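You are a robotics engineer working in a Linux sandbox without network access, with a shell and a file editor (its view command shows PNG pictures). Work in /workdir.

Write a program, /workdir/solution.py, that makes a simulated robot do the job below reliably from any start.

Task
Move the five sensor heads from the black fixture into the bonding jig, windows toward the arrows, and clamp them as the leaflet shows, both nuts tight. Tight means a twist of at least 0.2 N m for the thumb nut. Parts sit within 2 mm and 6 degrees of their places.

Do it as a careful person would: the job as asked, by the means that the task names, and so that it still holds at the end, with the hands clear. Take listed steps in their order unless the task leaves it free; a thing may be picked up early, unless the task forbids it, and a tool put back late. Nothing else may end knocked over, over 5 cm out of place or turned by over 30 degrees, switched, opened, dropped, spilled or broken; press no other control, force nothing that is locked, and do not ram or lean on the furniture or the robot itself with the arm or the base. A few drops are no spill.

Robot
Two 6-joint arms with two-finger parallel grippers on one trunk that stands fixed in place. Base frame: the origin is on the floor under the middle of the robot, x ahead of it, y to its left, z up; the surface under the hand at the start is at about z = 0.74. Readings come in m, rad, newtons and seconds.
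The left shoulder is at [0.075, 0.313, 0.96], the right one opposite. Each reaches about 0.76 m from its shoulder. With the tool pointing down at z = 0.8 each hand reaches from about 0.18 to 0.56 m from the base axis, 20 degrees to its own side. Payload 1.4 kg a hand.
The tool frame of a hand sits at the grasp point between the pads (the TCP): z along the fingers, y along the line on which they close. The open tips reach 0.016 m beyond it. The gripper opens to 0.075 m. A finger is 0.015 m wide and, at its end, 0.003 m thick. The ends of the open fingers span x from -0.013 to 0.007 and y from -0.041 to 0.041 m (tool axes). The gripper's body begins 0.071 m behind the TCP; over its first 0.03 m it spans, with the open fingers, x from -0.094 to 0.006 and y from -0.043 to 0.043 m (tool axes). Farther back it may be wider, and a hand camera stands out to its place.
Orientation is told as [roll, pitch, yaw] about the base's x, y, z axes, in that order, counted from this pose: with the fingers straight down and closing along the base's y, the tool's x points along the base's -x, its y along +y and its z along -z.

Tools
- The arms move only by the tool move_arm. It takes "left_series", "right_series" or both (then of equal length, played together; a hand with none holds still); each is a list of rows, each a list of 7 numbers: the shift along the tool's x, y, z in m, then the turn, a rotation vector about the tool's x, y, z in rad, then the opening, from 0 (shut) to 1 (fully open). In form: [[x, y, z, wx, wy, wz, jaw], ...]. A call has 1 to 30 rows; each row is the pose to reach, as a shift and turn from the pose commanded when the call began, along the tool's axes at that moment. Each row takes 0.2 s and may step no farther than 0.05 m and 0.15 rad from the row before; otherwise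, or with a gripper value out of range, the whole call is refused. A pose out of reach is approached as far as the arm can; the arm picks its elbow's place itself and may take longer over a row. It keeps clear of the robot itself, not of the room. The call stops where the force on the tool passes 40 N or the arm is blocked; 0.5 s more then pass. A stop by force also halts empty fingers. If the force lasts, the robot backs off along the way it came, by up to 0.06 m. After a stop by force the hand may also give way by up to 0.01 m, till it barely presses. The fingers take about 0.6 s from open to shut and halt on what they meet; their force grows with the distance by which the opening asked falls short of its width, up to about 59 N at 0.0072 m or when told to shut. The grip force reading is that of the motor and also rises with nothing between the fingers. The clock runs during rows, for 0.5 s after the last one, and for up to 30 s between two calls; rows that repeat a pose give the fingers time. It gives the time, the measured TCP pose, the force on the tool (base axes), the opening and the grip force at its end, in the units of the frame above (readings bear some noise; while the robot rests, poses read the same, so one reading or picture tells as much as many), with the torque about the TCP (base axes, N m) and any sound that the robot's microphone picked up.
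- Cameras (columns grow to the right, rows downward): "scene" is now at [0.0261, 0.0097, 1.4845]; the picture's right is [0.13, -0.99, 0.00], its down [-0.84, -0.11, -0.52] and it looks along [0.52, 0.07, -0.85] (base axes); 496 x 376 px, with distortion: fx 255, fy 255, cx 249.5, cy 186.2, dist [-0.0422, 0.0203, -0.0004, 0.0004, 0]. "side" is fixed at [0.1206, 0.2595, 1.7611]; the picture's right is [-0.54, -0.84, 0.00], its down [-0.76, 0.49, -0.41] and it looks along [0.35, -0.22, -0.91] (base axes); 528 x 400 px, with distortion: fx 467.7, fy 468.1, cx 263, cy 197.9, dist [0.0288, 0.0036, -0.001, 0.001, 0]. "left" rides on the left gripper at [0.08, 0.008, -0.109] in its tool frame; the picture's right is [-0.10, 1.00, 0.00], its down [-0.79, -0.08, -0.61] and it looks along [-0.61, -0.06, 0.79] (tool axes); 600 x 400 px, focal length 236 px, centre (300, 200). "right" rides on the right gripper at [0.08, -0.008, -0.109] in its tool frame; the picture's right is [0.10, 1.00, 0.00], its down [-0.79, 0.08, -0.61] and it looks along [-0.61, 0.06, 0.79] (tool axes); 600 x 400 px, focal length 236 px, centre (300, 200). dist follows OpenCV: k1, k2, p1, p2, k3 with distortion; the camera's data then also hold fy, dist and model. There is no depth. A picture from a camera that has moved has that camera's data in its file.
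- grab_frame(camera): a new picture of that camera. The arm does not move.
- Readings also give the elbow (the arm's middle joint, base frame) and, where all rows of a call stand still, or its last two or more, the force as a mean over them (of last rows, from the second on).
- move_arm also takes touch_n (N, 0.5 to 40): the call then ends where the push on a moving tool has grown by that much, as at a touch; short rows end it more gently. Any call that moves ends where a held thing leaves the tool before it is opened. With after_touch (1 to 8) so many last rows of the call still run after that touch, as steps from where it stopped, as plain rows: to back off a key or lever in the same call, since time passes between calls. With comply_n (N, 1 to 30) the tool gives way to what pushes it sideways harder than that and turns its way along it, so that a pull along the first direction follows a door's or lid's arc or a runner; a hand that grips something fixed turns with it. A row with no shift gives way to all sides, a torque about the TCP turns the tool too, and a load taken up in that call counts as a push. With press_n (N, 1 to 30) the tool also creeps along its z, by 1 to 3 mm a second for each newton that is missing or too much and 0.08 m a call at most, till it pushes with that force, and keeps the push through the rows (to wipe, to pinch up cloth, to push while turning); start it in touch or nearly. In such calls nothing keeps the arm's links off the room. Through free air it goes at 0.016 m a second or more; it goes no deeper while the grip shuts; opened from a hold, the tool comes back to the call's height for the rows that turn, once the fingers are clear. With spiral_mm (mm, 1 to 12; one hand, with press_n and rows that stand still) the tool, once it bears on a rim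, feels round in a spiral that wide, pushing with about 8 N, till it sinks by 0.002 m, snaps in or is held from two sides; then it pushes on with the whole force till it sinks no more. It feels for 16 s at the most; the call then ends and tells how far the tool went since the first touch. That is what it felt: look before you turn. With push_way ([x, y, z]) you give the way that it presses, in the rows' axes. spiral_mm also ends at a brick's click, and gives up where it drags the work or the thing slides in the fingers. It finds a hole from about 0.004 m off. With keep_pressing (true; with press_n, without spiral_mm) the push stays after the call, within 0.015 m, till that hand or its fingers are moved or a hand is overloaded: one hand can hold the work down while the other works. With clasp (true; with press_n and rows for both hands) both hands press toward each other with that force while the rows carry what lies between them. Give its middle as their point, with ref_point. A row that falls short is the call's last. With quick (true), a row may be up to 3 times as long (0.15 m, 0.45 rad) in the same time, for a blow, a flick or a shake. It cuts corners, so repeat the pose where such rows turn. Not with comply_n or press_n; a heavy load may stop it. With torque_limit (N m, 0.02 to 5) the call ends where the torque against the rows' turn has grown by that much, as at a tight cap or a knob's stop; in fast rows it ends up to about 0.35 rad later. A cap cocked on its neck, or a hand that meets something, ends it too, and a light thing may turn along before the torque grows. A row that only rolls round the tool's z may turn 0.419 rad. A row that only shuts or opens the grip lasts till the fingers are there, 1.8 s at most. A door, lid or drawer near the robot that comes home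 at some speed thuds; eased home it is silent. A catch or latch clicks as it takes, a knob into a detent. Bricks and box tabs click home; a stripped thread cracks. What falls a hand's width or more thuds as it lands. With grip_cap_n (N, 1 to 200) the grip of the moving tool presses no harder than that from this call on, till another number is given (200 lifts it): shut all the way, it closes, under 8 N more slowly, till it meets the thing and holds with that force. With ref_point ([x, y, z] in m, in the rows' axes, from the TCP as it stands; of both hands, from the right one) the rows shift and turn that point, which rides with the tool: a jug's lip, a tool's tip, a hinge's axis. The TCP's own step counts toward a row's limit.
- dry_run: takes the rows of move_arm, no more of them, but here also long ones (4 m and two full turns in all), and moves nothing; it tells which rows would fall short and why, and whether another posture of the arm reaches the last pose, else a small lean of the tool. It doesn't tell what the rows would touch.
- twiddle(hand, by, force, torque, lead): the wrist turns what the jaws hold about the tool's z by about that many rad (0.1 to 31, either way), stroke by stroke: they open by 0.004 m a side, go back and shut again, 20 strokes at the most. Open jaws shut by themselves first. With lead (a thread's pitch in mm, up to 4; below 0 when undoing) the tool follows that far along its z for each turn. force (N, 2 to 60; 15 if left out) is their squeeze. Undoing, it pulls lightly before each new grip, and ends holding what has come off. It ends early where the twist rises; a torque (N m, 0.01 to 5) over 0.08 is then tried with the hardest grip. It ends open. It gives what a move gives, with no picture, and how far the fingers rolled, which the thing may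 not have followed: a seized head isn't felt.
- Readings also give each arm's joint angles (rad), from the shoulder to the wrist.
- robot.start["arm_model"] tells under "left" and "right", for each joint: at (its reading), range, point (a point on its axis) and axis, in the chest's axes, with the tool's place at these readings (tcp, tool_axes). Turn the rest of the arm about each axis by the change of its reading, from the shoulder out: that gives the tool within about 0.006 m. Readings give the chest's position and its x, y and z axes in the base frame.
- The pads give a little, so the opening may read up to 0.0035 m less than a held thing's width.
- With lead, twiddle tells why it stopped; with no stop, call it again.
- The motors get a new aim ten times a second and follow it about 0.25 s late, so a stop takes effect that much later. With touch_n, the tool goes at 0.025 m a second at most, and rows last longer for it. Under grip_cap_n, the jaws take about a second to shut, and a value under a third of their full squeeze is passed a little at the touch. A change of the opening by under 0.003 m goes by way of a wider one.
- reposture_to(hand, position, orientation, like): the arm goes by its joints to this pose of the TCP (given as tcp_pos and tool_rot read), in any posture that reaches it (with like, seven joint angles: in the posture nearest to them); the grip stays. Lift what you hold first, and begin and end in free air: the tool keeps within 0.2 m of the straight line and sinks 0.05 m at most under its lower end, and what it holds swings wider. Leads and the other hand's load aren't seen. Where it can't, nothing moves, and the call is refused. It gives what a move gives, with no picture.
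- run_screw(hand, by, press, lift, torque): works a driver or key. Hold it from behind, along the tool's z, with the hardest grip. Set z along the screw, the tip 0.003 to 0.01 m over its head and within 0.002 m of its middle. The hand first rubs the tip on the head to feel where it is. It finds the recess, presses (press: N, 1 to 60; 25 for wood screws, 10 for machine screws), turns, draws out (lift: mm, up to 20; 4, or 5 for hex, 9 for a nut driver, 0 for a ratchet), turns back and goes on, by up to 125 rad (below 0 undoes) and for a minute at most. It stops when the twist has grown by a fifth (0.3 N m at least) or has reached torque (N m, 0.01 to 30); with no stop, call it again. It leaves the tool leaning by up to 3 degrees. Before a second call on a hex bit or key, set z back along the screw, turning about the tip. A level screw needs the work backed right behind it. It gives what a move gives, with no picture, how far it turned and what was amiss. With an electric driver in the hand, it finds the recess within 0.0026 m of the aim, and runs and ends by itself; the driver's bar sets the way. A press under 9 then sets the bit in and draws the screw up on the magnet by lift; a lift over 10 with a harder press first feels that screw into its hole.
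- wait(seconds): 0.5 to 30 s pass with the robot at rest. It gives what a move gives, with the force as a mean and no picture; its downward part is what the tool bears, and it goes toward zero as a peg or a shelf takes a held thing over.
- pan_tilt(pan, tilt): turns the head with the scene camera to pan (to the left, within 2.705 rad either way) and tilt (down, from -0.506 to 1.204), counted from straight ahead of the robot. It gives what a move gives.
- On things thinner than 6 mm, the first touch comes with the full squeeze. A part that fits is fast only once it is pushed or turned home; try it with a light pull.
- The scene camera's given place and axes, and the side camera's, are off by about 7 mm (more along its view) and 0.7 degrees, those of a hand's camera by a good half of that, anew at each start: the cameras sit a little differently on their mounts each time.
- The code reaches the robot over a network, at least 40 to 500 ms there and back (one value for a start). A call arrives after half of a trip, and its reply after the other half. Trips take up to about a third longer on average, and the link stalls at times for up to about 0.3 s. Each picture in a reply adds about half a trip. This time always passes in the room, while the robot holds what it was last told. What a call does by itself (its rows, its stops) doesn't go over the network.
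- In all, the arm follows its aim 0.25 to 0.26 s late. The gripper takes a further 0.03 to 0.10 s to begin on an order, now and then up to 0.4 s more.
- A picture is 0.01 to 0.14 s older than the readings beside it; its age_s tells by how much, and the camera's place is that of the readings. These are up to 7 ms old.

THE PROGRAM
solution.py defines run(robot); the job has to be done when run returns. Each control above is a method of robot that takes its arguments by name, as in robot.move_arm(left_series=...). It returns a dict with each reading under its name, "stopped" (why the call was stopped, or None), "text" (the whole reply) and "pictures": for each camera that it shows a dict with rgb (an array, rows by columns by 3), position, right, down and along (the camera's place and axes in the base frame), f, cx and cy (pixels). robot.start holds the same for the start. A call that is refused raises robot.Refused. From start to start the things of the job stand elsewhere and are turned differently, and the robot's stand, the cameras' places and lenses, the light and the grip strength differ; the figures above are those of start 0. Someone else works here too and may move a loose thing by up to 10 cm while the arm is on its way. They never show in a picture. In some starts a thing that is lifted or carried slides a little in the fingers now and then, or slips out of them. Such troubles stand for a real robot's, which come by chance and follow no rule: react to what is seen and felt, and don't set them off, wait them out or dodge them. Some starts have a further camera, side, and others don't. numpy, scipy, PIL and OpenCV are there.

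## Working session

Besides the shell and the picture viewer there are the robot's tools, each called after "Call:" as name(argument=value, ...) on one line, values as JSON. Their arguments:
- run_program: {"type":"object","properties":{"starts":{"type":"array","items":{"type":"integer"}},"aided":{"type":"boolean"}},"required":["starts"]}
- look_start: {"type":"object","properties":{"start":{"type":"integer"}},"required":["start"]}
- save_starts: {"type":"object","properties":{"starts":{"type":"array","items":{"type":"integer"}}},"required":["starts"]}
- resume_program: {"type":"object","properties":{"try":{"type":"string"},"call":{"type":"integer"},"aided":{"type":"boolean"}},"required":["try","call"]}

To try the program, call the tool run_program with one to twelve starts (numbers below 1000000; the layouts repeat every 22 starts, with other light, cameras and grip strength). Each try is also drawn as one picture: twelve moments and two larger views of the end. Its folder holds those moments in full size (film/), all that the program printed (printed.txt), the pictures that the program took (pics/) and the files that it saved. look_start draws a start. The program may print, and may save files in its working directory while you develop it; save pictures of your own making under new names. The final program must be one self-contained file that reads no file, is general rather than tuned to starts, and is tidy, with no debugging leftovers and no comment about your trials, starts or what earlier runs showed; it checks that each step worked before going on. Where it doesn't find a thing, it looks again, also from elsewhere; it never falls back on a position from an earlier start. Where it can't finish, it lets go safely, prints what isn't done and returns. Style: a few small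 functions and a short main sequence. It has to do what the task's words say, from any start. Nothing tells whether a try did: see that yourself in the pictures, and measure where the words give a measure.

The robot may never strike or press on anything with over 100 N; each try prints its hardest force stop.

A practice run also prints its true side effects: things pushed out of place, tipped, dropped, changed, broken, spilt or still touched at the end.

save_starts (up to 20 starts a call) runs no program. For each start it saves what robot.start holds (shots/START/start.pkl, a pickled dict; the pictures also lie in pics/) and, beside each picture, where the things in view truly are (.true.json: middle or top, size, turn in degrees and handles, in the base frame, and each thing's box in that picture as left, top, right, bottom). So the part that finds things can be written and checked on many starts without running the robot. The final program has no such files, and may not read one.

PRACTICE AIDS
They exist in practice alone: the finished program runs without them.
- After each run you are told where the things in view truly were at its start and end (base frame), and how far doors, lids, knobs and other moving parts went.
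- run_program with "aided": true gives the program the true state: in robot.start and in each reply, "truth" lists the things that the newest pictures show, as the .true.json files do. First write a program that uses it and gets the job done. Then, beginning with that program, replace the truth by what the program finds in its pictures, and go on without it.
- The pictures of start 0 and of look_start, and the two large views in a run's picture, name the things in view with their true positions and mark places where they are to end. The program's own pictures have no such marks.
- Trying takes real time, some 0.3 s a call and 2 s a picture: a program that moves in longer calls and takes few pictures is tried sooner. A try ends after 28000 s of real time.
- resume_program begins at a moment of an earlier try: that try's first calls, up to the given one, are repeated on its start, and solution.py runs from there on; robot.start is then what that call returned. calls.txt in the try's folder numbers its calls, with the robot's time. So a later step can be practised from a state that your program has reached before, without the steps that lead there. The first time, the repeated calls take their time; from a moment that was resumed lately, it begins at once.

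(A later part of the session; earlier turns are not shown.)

View /workdir/tmp/leaf.png

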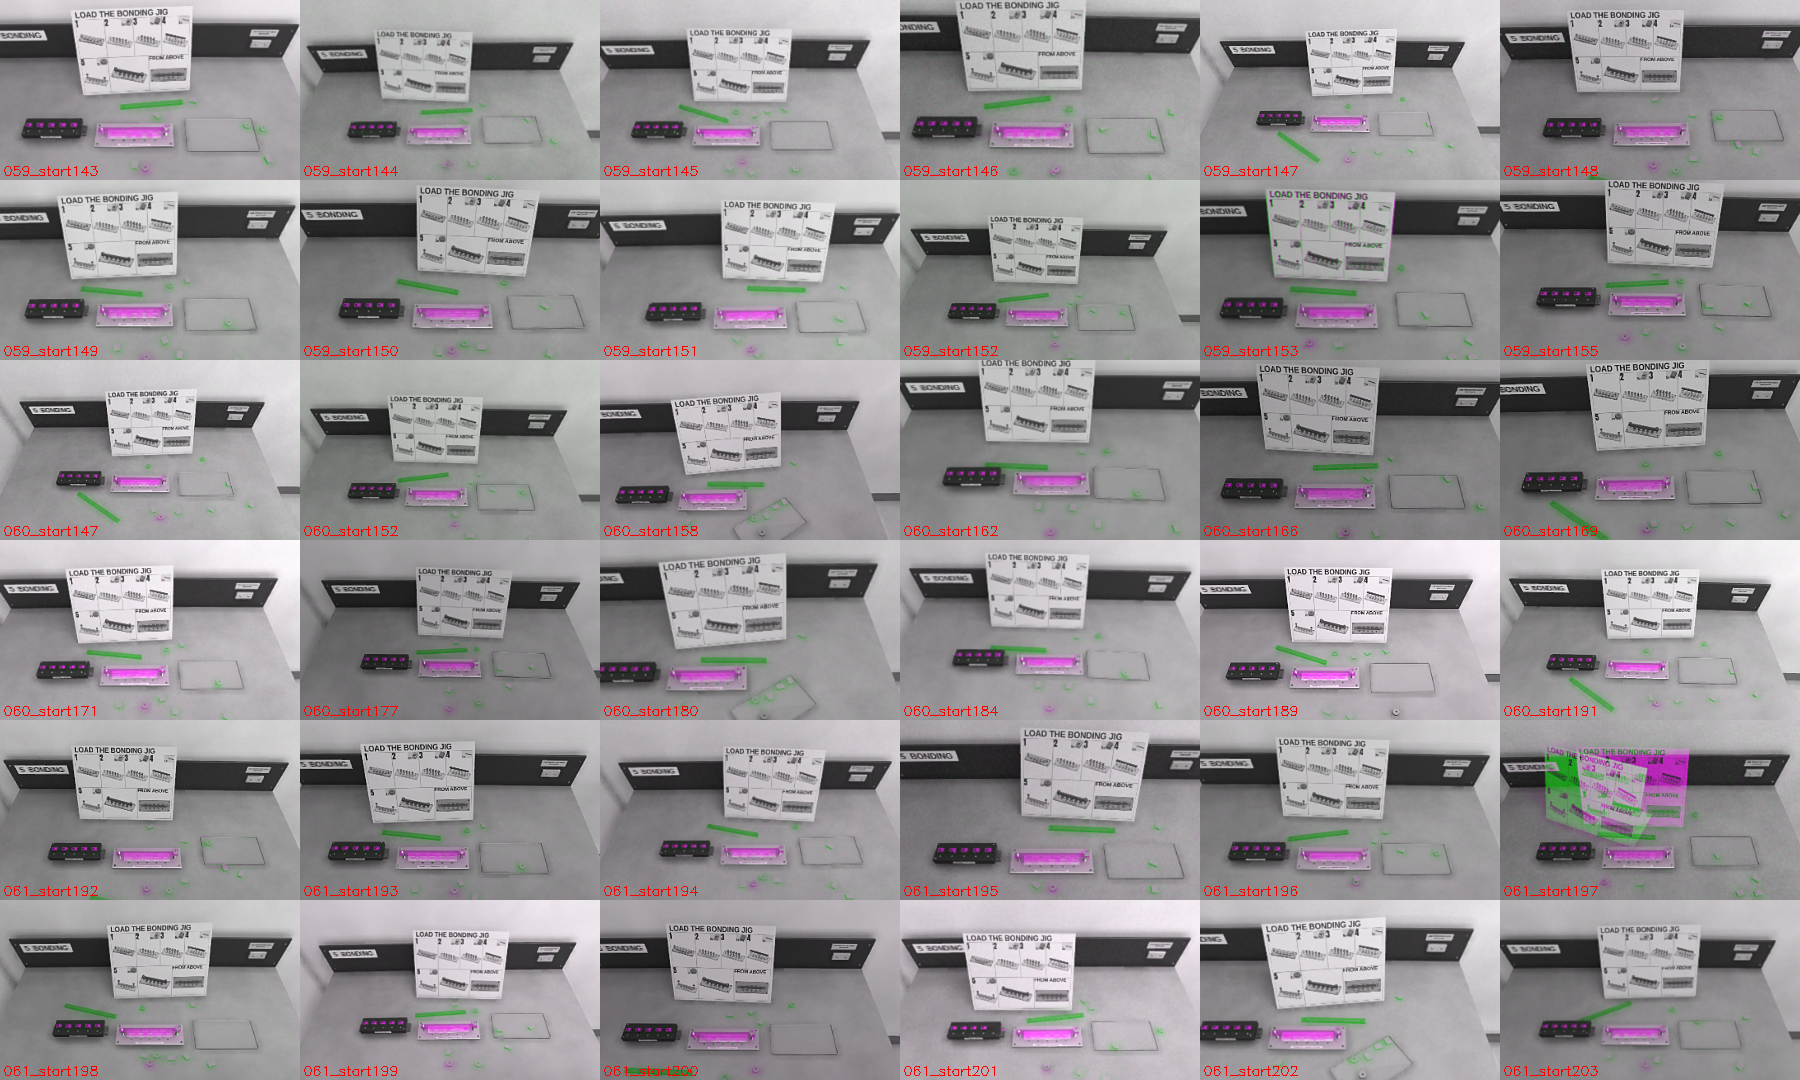

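```bash
cd /workdir && cat src/c_arm.py
```

```text
# ---------------------------------------------------------------- the arms

LINKS = [(0, 0, 0), (.02, 0, 0), (0, 0, .264), (-.06, 0, .245), (0, 0, .074), (0, 0, 0)]
AXES = np.array([EZ, EY, EY, EY, EX, EZ])
REACH = np.array([.044, 0, .16635])
LOWEST, HIGHEST = np.array([-2, -1.5, .58, -1.52, -1.5, -2.04]), np.array([2, 2, 3, 1.52, 1.5, 2.04])
SHOULDER = np.eye(6)[1]
BIAS = np.array([0, -6, -5, 0, -2, 0]) * 1e-3
FRICTION = np.array([8, 0, 16, 17, 14, 16]) * 1e-3
STICTION = np.array([15, 44, 25, 24, 22, 23]) * 1e-3
FINE = np.array([1.5, 1.5, 1.5, .9, .9, 2]) * 1e-3
PLAY = np.array([2.6, .5, .7, .3, 1.6, 1.3]) * 1e-3
ERRORS = np.r_[[.01, .01, .01, .06, .05, .03], [.03] * 6, spread(1, .7), spread((15, 15, 3), (.3, .3, 1.5))]


def forward(q):
    """The tool's pose at joint angles q, and how it moves (in its own axes) with each joint."""
    T, joints = np.eye(4), []
    for link, axis, angle in zip(LINKS, AXES, q):
        T = T @ pose(link, axis * angle)
        joints.append(np.r_[T[:3, 3], T[:3, :3] @ axis])
    T = T @ pose(REACH)
    places, axes = np.hsplit(np.array(joints), 2)
    return T, np.hstack([np.cross(axes, T[:3, 3] - places) @ T[:3, :3], axes @ T[:3, :3]]).T


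def backward(T):
    """The joint angles of a tool pose, elbow up; out of reach, the arm is stretched toward it."""
    x, y, z = T[:3, 3] - T[:3, :3] @ REACH
    yaw = np.arctan2(y, x)
    M = flat(0, 0, 0, -yaw) @ T
    pitch = np.arctan2(M[0, 2], M[2, 2]) % (2 * np.pi)
    out, up = np.hypot(x, y) - .02 - .074 * np.sin(pitch), z - .074 * np.cos(pitch)
    upper, fore, crook = .264, np.hypot(.06, .245), np.arctan2(.06, .245)
    bend = np.arccos(np.clip((out ** 2 + up ** 2 - upper ** 2 - fore ** 2) / (2 * upper * fore), -1, 1))
    bend = max(bend, LOWEST[2] + .04 - crook)
    shoulder = np.arctan2(out, up) - np.arctan2(fore * np.sin(bend), upper + fore * np.cos(bend))
    elbow = bend + crook
    return np.array([yaw, shoulder, elbow, pitch - shoulder - elbow, -np.arcsin(M[1, 2]), np.arctan2(M[1, 0], M[1, 1])])


def friction(q):
    """How far each joint trails its command; the shoulder does so the more, the farther the arm reaches."""
    return FRICTION + SHOULDER * .064 * np.hypot(*forward(q)[0][:2, 3])


def levers(q):
    """How far the weight of the hand hangs out from each joint."""
    T, J = forward(q)
    return -(T[:3, :3] @ (carried(pose((-.03, 0, -.1))) @ J)[:3])[2]


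OPEN = .075
TIP = np.array([7, 0, 15.5]) * MM
FINGER = np.array([(x, y, z) for z, back, thick in ((16, -4, 3), (0, -20, 7), (-22, -45, 15), (-60, -94, 26))
                   for x in (back, 7) for y in (0, thick)]) * MM
PALM = np.array(list(itertools.product((-94, 7), (-50, 50), (-62, -130)))) * MM
CAMERA = block(24, 24, -24, 0) * MM


def tap(step):
    """How far beyond its friction a joint is tapped to move it by step."""
    return step + np.sqrt(step * .006)


def camera_pose(data):
    axes = Rotation.from_matrix(np.array([data["right"], data["down"], data["along"]]).T)
    return pose(data["position"], axes.as_rotvec())


def fingers(gap):
    return [(FINGER + (0, gap / 2, 0)) * (1, side, 1) for side in (-1, 1)]


class Arm:
    """An arm with its hand camera. It learns from pictures of the jig where its tool truly is."""

    def __init__(self, robot, side):
        self.robot, self.side, self.sign = robot, side, 1 if side == "left" else -1
        self.base = pose((.06, .3 * self.sign, .96))
        self.root, self.errors, self.fix, self.views = self.base, np.zeros(len(ERRORS)), np.eye(4), []
        self.other, self.held, self.grip, self.fixed, self.rest = None, None, None, False, None
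        self.jaw, self.command, self.astray, self.mishaps = OPEN, None, True, 0
        self.stiction = np.outer((1, 1), STICTION)
        self.read(robot.start)
        self.mount = inv(self.base @ forward(self.q)[0]) @ camera_pose(robot.start["pictures"][side])

    def read(self, reply):
        """Takes over a reply's readings; the tool's pose adds digits to the joint angles."""
        a = np.array(reply[self.side + "_joint angles"])
        q = np.array([-self.sign * a[0], a[1], a[3], a[4], -self.sign * (a[5] - np.pi / 2), -self.sign * a[6]])
        turn = Rotation.from_euler("xyz", reply[self.side + "_tool_rot"]).as_rotvec()
        T, J = forward(q)
        miss = twist(inv(self.base @ T) @ pose(reply[self.side + "_tcp_pos"], turn) @ downward(0))
        w = np.array([5, 5, 5, 1, 1, 1.])
        self.q = q + np.linalg.lstsq(np.vstack([J * w[:, None], np.eye(6)]), np.r_[w * miss, np.zeros(6)])[0]
        push = 0 if self.command is None else self.command - self.q - BIAS
        self.link = self.q - PLAY * np.clip(push / friction(self.q), -1, 1)
        self.gap, self.torque = reply[self.side + "_finger_gap"], reply[self.side + "_wrist_torque"][2]
        self.stopped = reply["stopped"] or ("out of reach" in reply["text"] and "out of reach")

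    # where the tool is

    def model(self, link):
        """The tool's true pose, and how it changes with the joints and with the arm's errors."""
        offset, sag, hand, stand = self.errors.reshape(4, 6)
        lever, X = levers(link), pose(hand[:3], hand[3:])
        T, J = forward(link + offset + sag * lever)
        J = carried(X) @ J
        return self.root @ pose(stand[:3], stand[3:]) @ T @ X, J, np.hstack([J, J * lever, np.eye(6), carried(T @ X)])

    def learn(self, tool):
        """Fits the arm's errors to one more pose at which the tool was seen."""
        if all(np.abs(self.link - link).max() > .05 for link, _ in self.views):
            self.views.append((self.link, tool))
            w = 1 / spread(.7, .2)
            for _ in range(2):
                A, b = [np.diag(1 / ERRORS)], [-self.errors / ERRORS]
                for link, seen in self.views:
                    T, _, change = self.model(link)
                    A.append(change * w[:, None])
                    b.append(twist(inv(T) @ seen) * w)
                self.errors += np.linalg.lstsq(np.vstack(A), np.concatenate(b))[0]

    @property
    def tool(self):
        return self.fix @ self.model(self.link)[0]

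    def joints(self, T):
        """The joint angles that put the tool at T."""
        offset, sag, hand, stand = self.errors.reshape(4, 6)
        q = backward(inv(self.fix @ self.root @ pose(stand[:3], stand[3:])) @ T @ inv(pose(hand[:3], hand[3:])))
        return q - offset - sag * levers(q)

    def room(self, T):
        """How far each joint is from its limits with the tool at T. The first one's room also ends where
        the arm nears the trunk, or its camera the robot's stand."""
        offset, _, hand, stand = self.errors.reshape(4, 6)
        T = inv(self.root @ pose(stand[:3], stand[3:])) @ T @ pose(-hand[:3], -hand[3:])
        q, (x, _, z) = backward(T) - offset * (1, 1, 0, 1, 1, 1), (self.base @ T @ self.mount)[:3, 3]
        return np.r_[min(1.12 + self.sign * q[0], 10 * max(x - .205, z - .885)), np.minimum(q - LOWEST, HIGHEST - q)[1:]]

    def grab(self):
        return self.robot.grab_frame(camera=self.side)["pictures"][self.side]

    def picture(self, data, bodies=()):
        hand = [solid(apply(self.tool, points)) for points in (*fingers(self.gap), PALM)]
        return Picture(data, self.tool @ self.mount, [*hand, *map(solid, bodies)])

    # moving

    def send(self, commands, jaw=None, after=0, hold=2):
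        """Commands the joints through a series of angles, and the jaws to a new gap after some of them."""
        series = [np.r_[self.command, self.jaw]]
        for k, q in enumerate(np.clip(commands, LOWEST, HIGHEST)):
            before, gap = series[-1][:6], self.jaw if jaw is None or k < after else jaw
            step = twist(inv(forward(before)[0]) @ forward(q)[0])
            rows = max(norm(step[:3]) / .046, norm(step[3:]) / .14, np.abs(q - before).max() / .15)
            series += [np.r_[row, gap] for row in np.linspace(before, q, 2 + int(rows))[1:]]
        series = series[1:] + series[-1:] * hold
        for part in np.array_split(series, 1 + len(series) // 22):
            origin = inv(forward(self.command)[0])
            rows = [[*twist(origin @ forward(row[:6])[0]).tolist(), min(1.0, float(row[6]) / OPEN)] for row in part]
            reply = self.robot.move_arm(**{self.side + "_series": rows})
            self.command, self.jaw = part[-1, :6], part[-1, 6]
            self.read(reply)
            if self.stopped:
                self.halt()

    def halt(self):
        """Gives up a step after a stop, which changes what both arms are commanded to."""
        self.command, self.rest = self.q, self.q.copy()
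        self.astray = self.other.astray = True
        raise Trouble(f"the {self.side} arm stopped: {self.stopped}")

    def follow(self, path, **options):
        """Takes the joints through a series of angles, leading each by its friction."""
        way = np.clip(np.diff([self.q, *path], axis=0) / .002, -1, 1)
        self.send(path + BIAS + way * [friction(q) for q in path], **options)
        self.rest = self.link + BIAS

    def line(self, start, end, step):
        """Joint angles that take the tool from start to end, round the shoulder and turning about the upright."""
        ends = []
        for T in start, end:
            x, y, z = T[:3, 3] - self.root[:3, 3]
            yaw, roll, pitch = Rotation.from_matrix(T[:3, :3] @ downward(0)[:3, :3]).as_euler("ZXY")
            bearing = np.arctan2(y, x)
            ends.append(np.array([np.hypot(x, y), z, bearing, wrapped(yaw - bearing), roll, -pitch]))
        n = 1 + int((np.abs(ends[1] - ends[0]) * (1, 1, .5, .3, .3, .3)).max() / step)
        return [self.joints(pose(self.root[:3, 3] + (r * np.cos(bearing), r * np.sin(bearing), z)) @
                            downward(bearing + yaw, lean, roll))
                for r, z, bearing, yaw, roll, lean in np.linspace(*ends, n + 1)[1:]]

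    def slide(self, T, step):
        self.follow(self.line(self.tool, T, step))

    def travel(self, T, height=.09, jaw=None):
        """Goes to T by way of a height that clears all on the table; only there do the jaws change."""
        stops = [self.tool, *(pose((0, 0, max(0, height - X[2, 3]))) @ X for X in (self.tool, T)), T]
        up, over, down = (self.line(a, b, step) for a, b, step in zip(stops, stops[1:], (.02, .035, .012)))
        self.follow(up + over + down, jaw=jaw, after=len(up) + 1, hold=3)

    def repost(self, T):
        """Goes to a pose of the readings by the joints, which also settles what is commanded."""
        q = self.command = backward(inv(self.base) @ T)
        like = [-self.sign * q[0], q[1], 0, q[2], q[3], np.pi / 2 - self.sign * q[4], -self.sign * q[5]]
        turn = Rotation.from_matrix((T @ inv(downward(0)))[:3, :3]).as_euler("xyz")
        for _ in range(3):
            self.read(self.robot.reposture_to(hand=self.side, position=T[:3, 3].tolist(), orientation=turn.tolist(),
                                              like=list(map(float, like))))
            self.astray = bool(self.stopped)
            if not self.astray:
                return
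            self.other.astray = True
        self.halt()

    def park(self):
        """Goes out of the scene camera's view."""
        parking = pose((.19, .55 * self.sign, .96)) @ downward(self.sign * 1.0)
        if self.command is not None and norm(self.base @ forward(self.q)[0] - parking) > .2:
            self.travel(self.root @ inv(self.base) @ parking)
        if self.astray:
            self.repost(parking)

    def swing(self, link, height):
        """The joint angles at which the shoulder alone has brought the tool to some height."""
        for _ in range(3):
            T, J, _ = self.model(link)
            link = link + SHOULDER * (height - (self.fix @ T)[2, 3]) / (T[2, :3] @ J[:3, 1])
        return link

    def sink(self, depth, command=None):
        """Lowers or lifts the tool slowly by the shoulder alone, which keeps it true to its arc.
        It starts from rest, or goes on from a command that already leads the shoulder."""
        step = self.swing(self.link, self.tool[2, 3] - depth)[1] - self.link[1]
        if command is None:
            command = self.rest + np.sign(step) * friction(self.q) * SHOULDER
        self.send(np.linspace(command, command + step * SHOULDER, 2 + int(abs(step) / .007))[1:])
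        self.rest[1] = self.link[1] + BIAS[1]

    def sink_to(self, height):
        """Lowers the tool nearly to some height, and in short steps the rest of the way."""
        self.sink(self.tool[2, 3] - height - MM)
        for _ in range(5):
            if self.tool[2, 3] - height > 1.2 * MM:
                self.sink(min(self.tool[2, 3] - height, 2.5 * MM), self.command)

    def lift(self, height):
        """Lifts the tool by about some height, or more."""
        goal = self.tool[2, 3] + height
        self.sink(-height)
        for _ in range(2):
            if goal - self.tool[2, 3] > 2.5 * MM:
                self.sink(self.tool[2, 3] - goal, self.command)

    def bear(self, depth):
        """Lowers the tool by depth, and on by enough to be sure that it bears on what lies there."""
        self.sink(depth + 9 * friction(self.q)[1] ** 2)

    def set_gap(self, gap):
        """Eases off any push, then opens or shuts the jaws."""
        self.send([self.rest] * 4, jaw=gap, after=3, hold=4)

    def correction(self, goal, tolerance, about):
        """The joint steps after which the shoulder alone takes the tool to goal, by the wrist alone where that
        will do, and by how many tolerances it would miss now. These are for a frame that rides on the tool."""
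        T, J, _ = self.model(self.swing(self.link, goal[2, 3]))
        W = carried(about) / tolerance[:, None]
        miss, J = W @ twist(inv(self.fix @ T) @ goal), W @ J
        for moved in (0, 1, 0, 1, 1, 1), (1, 1, 0, 1, 1, 1):
            step = np.linalg.solve((J * moved).T @ (J * moved) + np.eye(6) / .3 ** 2, (J * moved).T @ miss)
            if norm(miss - J @ step) < .75:
                break
        return step * (1 - SHOULDER), norm(miss)

    def nudge(self, step, taps=2):
        """Moves some joints by a small step, in short taps that just break their friction."""
        goal = self.link + step
        for least in (FINE, *[2 * FINE] * (taps - 1)):
            before = self.link
            way = np.sign(goal - before) * (np.abs(goal - before) > least) * (np.abs(step) > FINE)
            if not way.any():
                break
            miss, side = (goal - before) * way, ((way > 0).astype(int), np.arange(6))
            start = np.where(way, before + BIAS, self.rest)
            self.send(start + way * np.array([self.stiction[side] + tap(miss), miss]), hold=0)
            self.rest = np.where(way, self.link + BIAS, self.rest)
            self.stiction[side] += np.clip(tap(miss) - tap((way * (self.link - before)).clip(0)), -.006, .006) / 2
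```

```bash
cd /workdir && cat src/f_plan.py src/g_bench.py; sed -n 55,126p src/e_survey.py
```

```text
# ---------------------------------------------------------------- choosing grips

PINCH = np.array([3, 0, 13]) * MM


def dots(corners, step):
    """Points along all lines between some corners."""
    return np.vstack([np.linspace(a, b, 2 + int(norm(b - a) / step)) for a, b in itertools.combinations(corners, 2)])


FINGER_DOTS = np.vstack([dots(ends, step * MM) for k, step in ((0, 3), (4, 3), (8, 6))
                         for ring in np.linspace(FINGER[k:k + 4], FINGER[k + 4:k + 8], 8)
                         for ends in (ring[::2], ring[1::2])])
PALM_DOTS, CAMERA_DOTS = dots(PALM, .03), dots(CAMERA, .015)


class Grip:
    """A way to hold a part: the tool's pose in the part's frame as it shuts, and once the part has settled
    between the fingers; the width held, how far the higher finger reaches down the part's side, how awkward
    the grip is, and whether it is fit to seat the part, or to tip a fallen one."""

    def __init__(self, kind, yaw, lean, roll, along, higher):
        across = abs(np.sin(yaw)) > .5
        self.kind, self.yaw, self.lean = kind, yaw, lean
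        self.width, self.rolled, slope = kind.size[0 if across else 1], abs(roll) > 10 * DEG, abs(np.sin(roll))
        self.height = kind.grip_height + higher - 4.5 * MM * slope * (kind is not HEAD)
        self.overlap = kind.size[2] - self.height - self.width * slope + self.rolled * MM
        self.cost = ((lean / DEG - 18) ** 2 / 200 + (roll / DEG) ** 2 / 60 + across +
                     6 * abs(along) / kind.size[0] + (max(0, abs(along) - .05) / .012) ** 2 + abs(higher) / MM)
        self.carry = .09 + abs(along)
        if kind is kind.upright:
            self.fine = (not (higher or self.rolled) and lean < (26 if kind is NUT else 36) * DEG and
                         (-.06 < along < -.03 if kind is BAR else along >= 0))
        else:
            self.fine = kind.upright is BAR or across == bool(kind.axis[0])
        self.take, self.keep = downward(yaw, lean, roll), downward(yaw, lean)
        for T in self.take, self.keep:
            T[:3, 3] = along * flat(0, 0, 0, yaw)[:3, 0] - apply(T, PINCH)
            T[2, 3] += self.height - apply(T, np.vstack(fingers(self.width)))[:, 2].min()

    def opening(self, arm, T):
        """An opening with which the fingers pass the part as the shoulder's arc brings them down to T."""
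        ray = T[:3, 3] - arm.root[:3, 3]
        slant = abs(ray[2] * (ray[:2] @ T[:2, 1]) / (ray[:2] @ ray[:2]))
        return self.width + 9 * MM + 2 * slant * (self.kind.size[2] - self.height)


class Hook(Grip):
    """The fingertips, nearly shut, just behind the bar, with the hand leant across it."""

    def __init__(self, kind, lean, along):
        behind = kind.size[1] / 2 + 2 * MM + (kind.size[2] - kind.grip_height) * np.tan(lean)
        super().__init__(kind, np.pi / 2, lean, 0, behind, 0)
        self.width, self.take, self.cost = 0, pose(along * EX) @ self.take, 3 * lean + abs(along) / .05


@functools.cache
def grips(kind):
    """All ways to hold a sort of part, the handiest first."""
    yaws = (0,) if kind.upright is BAR else range(0, 360 // len(kind.turns), 90)
    alongs = range(-72, 73, 18) if kind.upright is BAR else {PAD: (0, -5, -9), NUT: (2,)}.get(kind, (0,))
    rolls = (0, -8, 8, -12, 12, -16, 16, -20, 20)
    highers = {HEAD: (0, -2.4), PAD: (0, 3), BAR: (0,), NUT: (0, 3)}.get(kind, (0, 4.5))
    ways = [Grip(kind, yaw * DEG, lean * DEG, roll * DEG, along * MM, higher * MM)
            for yaw, lean, roll, along, higher in itertools.product(yaws, range(5, 56, 5), rolls, alongs, highers)]
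    return sorted((grip for grip in ways if grip.overlap > 1.9 * MM), key=lambda grip: grip.cost)


def clearance(arm, grip, T, tool, solids):
    """How near a hand comes to the table or to some bodies as it holds a part at T; none if they hide the part."""
    body = apply(T @ tool, np.vstack([PALM_DOTS, apply(arm.mount, CAMERA_DOTS)]))
    finger = FINGER_DOTS + (0, grip.opening(arm, T @ tool) / 2, 0)
    points = np.vstack([body, apply(T @ tool, finger), apply(T @ tool, finger * (1, -1, 1))])
    points[:, 2] = points[:, 2].clip(T[2, 3] + 2 * MM)
    eye, middle = (T @ tool @ arm.mount)[:3, 3], apply(T, [.7 * grip.kind.size * EZ])
    if any(hidden(planes, eye, middle, 0)[0] for planes in solids):
        return 0
    return min(body[:, 2].min() - TABLE, *(outside(planes, points).min() for planes in solids))


def easiest(arm, grip, poses, tool, solids, limit):
    """Of some poses of a part, that in which a hand holds it most easily, with the cost, if that is under limit.
    A stretched arm counts against a pose, for its elbow is unsteady, and so do the arm's latest mishaps."""
    best, reachable = (limit, None), []
    for T in poses:
        room, (x, y) = arm.room(T @ tool), T[:2, 3] - arm.root[:2, 3]
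        turned = wrapped(heading(T) + grip.yaw - np.arctan2(y, x))
        cost = 2 * max(0, 1 - room.min() / .3) ** 2 + 24 * max(0, .52 - room[2]) ** 2 + turned ** 2 / 8 + arm.mishaps / 4
        reachable += [(cost, T)] * int(room.min() > .07)
    for cost, T in sorted(reachable, key=lambda item: item[0]):
        if cost < best[0]:
            clear = clearance(arm, grip, T, tool, solids)
            cost += 2 * max(0, 1 - clear / (2 * MM)) if clear > .5 * MM else np.inf
            best = min(best, (cost, T), key=lambda item: item[0])
    return best


class Move:
    """The cheapest way to take a part from where it lies to one of some poses in one go."""

    def __init__(self, arms, kind, source, targets, solids, fine=False, limit=30.0):
        self.cost, self.arm = limit, None
        sources = kind.alike(source)
        targets = [T for target in targets for T in kind.alike(target) if abs(T[2, :3] @ kind.axis) < .01]
        for grip, arm in itertools.product(grips(kind), arms):
            if grip.cost < self.cost and (grip.fine or not fine):
                take, source = easiest(arm, grip, sources, grip.take, solids, self.cost - grip.cost)
                if source is not None:
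                    keep, target = easiest(arm, grip, targets, grip.keep, solids, self.cost - grip.cost - take)
                    if target is not None:
                        self.cost, self.arm, self.grip = grip.cost + take + keep, arm, grip
                        self.source, self.target = source, target


def free_spots(bench, thing):
    """Poses on the table before the jig in which a part lies well clear of all else, the handiest first."""
    solids, outline = bench.solids(thing), dots(thing.kind.corners, .01)
    yaws = (70, 90, 110) if thing.kind.upright is BAR else range(0, 360 // len(thing.kind.turns), 45)
    middle = np.mean([arm.root[:2, 3] for arm in bench.arms], 0) + (.32, 0)
    places = itertools.product(np.arange(-.1, -.23, -.03), np.arange(-.24, .25, .04))
    for x, y in sorted(places, key=lambda xy: norm(xy - middle)):
        poses = [flat(x, y, TABLE, yaw * DEG) for yaw in yaws]
        yield from (T for T in poses if min(outside(planes, apply(T, outline)).min() for planes in solids) > .022)


def plan(bench, thing, seat):
    """A part's next move: to its seat, or to a free spot from which that is much easier.
    A fallen part is tipped over instead."""
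    kind, solids, spots = thing.kind, bench.solids(thing), list(itertools.islice(free_spots(bench, thing), 16))
    goals = [seat] if kind is kind.upright else [T @ kind.tipped for spot in spots for T in kind.alike(spot)]
    best = Move(bench.arms, kind, thing.pose, goals, solids, True)
    total = best.cost - 1.5 if kind is kind.upright or not best.arm else 0
    for spot in spots:
        if total < 1.5:
            break
        then = Move(bench.arms, kind, spot, goals, solids, True, total)
        first = Move(bench.arms, kind, thing.pose, [spot], solids, limit=2 * (total - then.cost))
        if then.arm and first.arm:
            best, total = first, then.cost + first.cost / 2
    if not best.arm:
        raise Trouble(f"no hand can take the {kind.name} where it lies")
    return best
# ---------------------------------------------------------------- the bench

class Bench:
    """The two arms and all that is known about the table."""

    def __init__(self, robot):
        self.robot, self.on_jig, self.loose, self.missed = robot, [], [], []
        self.arms = left, right = Arm(robot, "left"), Arm(robot, "right")
        left.other, right.other = right, left
        self.park()
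        for pan, tilt in (0, 1.0), (0, .85), (.3, 1.0), (-.3, 1.0):
            robot.pan_tilt(pan=pan, tilt=tilt)
            shot = robot.grab_frame(camera="scene")["pictures"]["scene"]
            jig = find_jig(Picture(shot, inv(flat(.5, 0, .74 - TABLE)) @ camera_pose(shot)))
            if jig is not None:
                break
        else:
            raise Trouble("the jig is not to be seen")
        world = inv(flat(.5, 0, .74 - TABLE) @ jig)
        self.camera = world @ camera_pose(shot)
        self.scenery = Scenery(TopView(Picture(shot, self.camera)))
        for arm in self.arms:
            arm.root = flat(*(world @ flat(0, 0, .74 - TABLE))[:2, 3], TABLE - .74, heading(world)) @ arm.base

    @property
    def seated(self):
        return {thing.seat: thing for thing in self.on_jig if thing.seat is not None}

    def park(self):
        for arm in self.arms:
            arm.park()

    def nearest(self, thing):
        return min(self.arms, key=lambda arm: norm(arm.root[:2, 3] - thing.pose[:2, 3]))

    def survey(self):
        """Finds the loose parts with the scene camera."""
        self.park()
        self.loose = self.loose_in(Picture(self.robot.grab_frame(camera="scene")["pictures"]["scene"], self.camera))
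        note('survey', loose=[(t.kind.name, t.pose) for t in self.loose])

    def sightings(self):
        """The loose parts as the scene camera shows them; then, view by view, what more the hands' cameras show."""
        self.survey()
        yield self.loose
        for arm, (x, y) in itertools.product(self.arms, ((.3, -.13), (.52, -.13), (.4, .15))):
            arm.other.park()
            arm.travel(viewpoint(arm, np.r_[arm.root[:2, 3] + (x, y * arm.sign), 0], 0, .2, .3), jaw=OPEN)
            found = self.loose_in(self.look(arm))
            self.loose += found
            yield found

    def loose_in(self, picture):
        """The parts in a picture, but for those that are known to be on the jig."""
        def known(thing):
            middle = apply(thing.pose, [thing.kind.size * EZ * .6])
            return any(hidden(solid(other.body()), picture.camera[:3, 3], middle, 2 * MM)[0] for other in self.on_jig)

        return [thing for thing in self.scenery.parts(TopView(picture)) if not known(thing)]

    def solids(self, but):
        scenery = self.scenery
        things = [thing.body() for thing in self.on_jig + self.loose if thing is not but]
        return [solid(body) for body in scenery.blocks + scenery.rims + scenery.leaflet + things]

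    def look(self, arm, *at):
        """A picture by a hand's camera, of some things; where it shows the jig, that tells where the tool is."""
        arm.fix, shot = np.eye(4), arm.grab()
        others = [thing.body() for thing in self.on_jig + self.loose if thing not in (*at, arm.held)]
        fixture = self.scenery.blocks[len(JIG_BLOCKS):][:1]
        held = [apply(arm.tool @ arm.hold, arm.held.kind.corners)] if arm.held else []
        jig, matched = arm.picture(shot, others + held + fixture).fit(JIG_EDGES, np.eye(4), spread(1.5, .5), about=arm.tool)
        arm.fixed = matched.mean() > .6 and matched.sum() > 60
        if arm.fixed:
            tool = inv(jig) @ arm.tool
            if matched.sum() > 200:
                arm.learn(tool)
            arm.fix = tool @ inv(arm.tool)
        note('look', side=arm.side, tool=arm.tool, cam=arm.tool @ arm.mount, gap=arm.gap, fixed=arm.fixed, share=matched.mean(), count=matched.sum())
        return arm.picture(shot, others)

def find_jig(picture):
    """The jig's pose: a grey plate of the right size whose edges fit, with its blue arrows toward -x."""
    view = TopView(picture)
    for T in view.oblongs(view.grey, 0, .27, .096):
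        ways = [T @ pose(turn=turn * EZ) for turn in (np.pi / 2, -np.pi / 2)]
        arrows = np.array([[(x, y, 0) for x in (-28, -25, -22)] for y in POCKETS]) * MM
        blues = [np.log(picture.colours(picture.project(apply(T, arrows))[0]) + 12) @ BLUER for T in ways]
        T = ways[np.max(blues, 2).sum(1).argmax()]
        doubt = spread((10, 10, 3), (.3, .3, 3))
        jig, matched = max((picture.fit(JIG_EDGES, T @ flat(x, 0, 0), doubt, (5, 5, 3, 2, 1.5)) for x in (-.005, 0, .005)),
                           key=lambda fit: fit[1].sum())
        if matched.mean() > .5:
            return jig
    return None


def find_leaflet(view):
    """The body of the leaflet's stand, from the near edge of its big white face."""
    for _, length, _, cells in view.patches(view.grey & (view.light > -.25) & (view.places[..., 0] > .05), TABLE, 5, 9):
        if .3 < length < .8 and np.abs(view.places[cells][:, 1]).min() < .3:
            outline = view.raised(view.places[cells], TABLE)[:, :2]
            ring = outline[ConvexHull(outline).vertices]
            a, b = max(zip(ring, np.roll(ring, -1, 0)), key=lambda side: side[0][1] - side[1][1])
            T = flat(*(a + b) / 2, TABLE, np.arctan2(b[0] - a[0], a[1] - b[1]))
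            across = apply(inv(T), np.c_[outline, 0 * outline[:, 0]])
            ends = across[across[:, 0] < .015, 1]
            return [apply(T, [(x, y, z) for x, z in ((0, 0), (.19, 0), (.09, .27)) for y in (ends.min(), ends.max())])]
    return []


class Scenery:
    """The fixture, the tray and the leaflet: what the hands must clear and what parts may lie on."""

    def __init__(self, view):
        self.leaflet, self.blocks, self.rims = find_leaflet(view), list(JIG_BLOCKS), []
        for T in view.oblongs((view.light < -.7) & (view.green < .25), 14 * MM, .21, .085)[:1]:
            T, doubt = flat(*T[:2, 3], 0, heading(T) + np.pi / 2), spread((10, 10, .3), (.3, .3, 3))
            fits = [view.picture.fit(FIXTURE_EDGES, T @ flat(x, y, 0), doubt, (5, 3, 2, 1.5))
                    for x in (-.005, .005) for y in (-.01, 0, .01)]
            T = max(fits, key=lambda fit: fit[1].sum())[0]
            self.blocks += [apply(T, corners) for corners in FIXTURE_BLOCKS]
        for T in view.oblongs((view.warm > .25) & (view.green < -.055), TABLE + 6 * MM, .25, .14)[:1]:
            self.blocks.append(apply(T, block(250, 140, -6, -2) * MM))
            self.rims += [apply(T, (block(250, 6, -6, 2) + (0, y, 0)) * MM) for y in (-69, 69)]
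            self.rims += [apply(T, (block(6, 140, -6, 2) + (x, 0, 0)) * MM) for x in (-124, 124)]

    def level(self, x, y, more=()):
        """The height of what a part at this place lies on, of the scenery and some more bodies."""
        tops = [(np.array([x, y, body[:, 2].max() - MM]), solid(body)) for body in (*self.blocks, *more)]
        return max([TABLE, *(point[2] + MM for point, planes in tops if outside(planes, point) < 0)])

    def rest(self, view, kind, T):
        """The pose of a part that a patch at T shows, on whatever lies under it."""
        for level in sorted({TABLE, *(body[:, 2].max() for body in self.blocks)}, reverse=True):
            x, y, _ = view.raised(T[:3, 3], level + .6 * kind.size[2])
            if self.level(x, y) > level - .1 * MM:
                return flat(x, y, level, heading(T))

    def parts(self, view):
        """The parts that a top view shows."""
        found = []
        for T, length, width, cells in view.patches(view.warm > .7, 0):
            brass = np.median(view.green[cells] / view.warm[cells] - .15 * (view.warm[cells] - 1)) > .095
            found += [(NUT if brass else PAD, T)] * (.01 < length < .08)
        found += [(BAR, T) for T, length, _, _ in view.patches(view.green > .28, 0, 5) if length > .12]
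        colourful = cv2.dilate(((view.warm > .7) | (view.green > .28)).astype(np.uint8), np.ones((9, 9))) > 0
        found += [(HEAD, T) for T, length, width, cells in view.patches(view.grey & ~colourful, 0)
                  if length < .034 and width > .009 and view.light[cells].std() > .06]
        eye = view.picture.camera[:3, 3]
        return [Thing(kind, self.rest(view, kind, T)) for kind, T in found
                if not any(hidden(solid(body), eye, T[None, :3, 3], 3 * MM)[0] for body in self.leaflet)]
```

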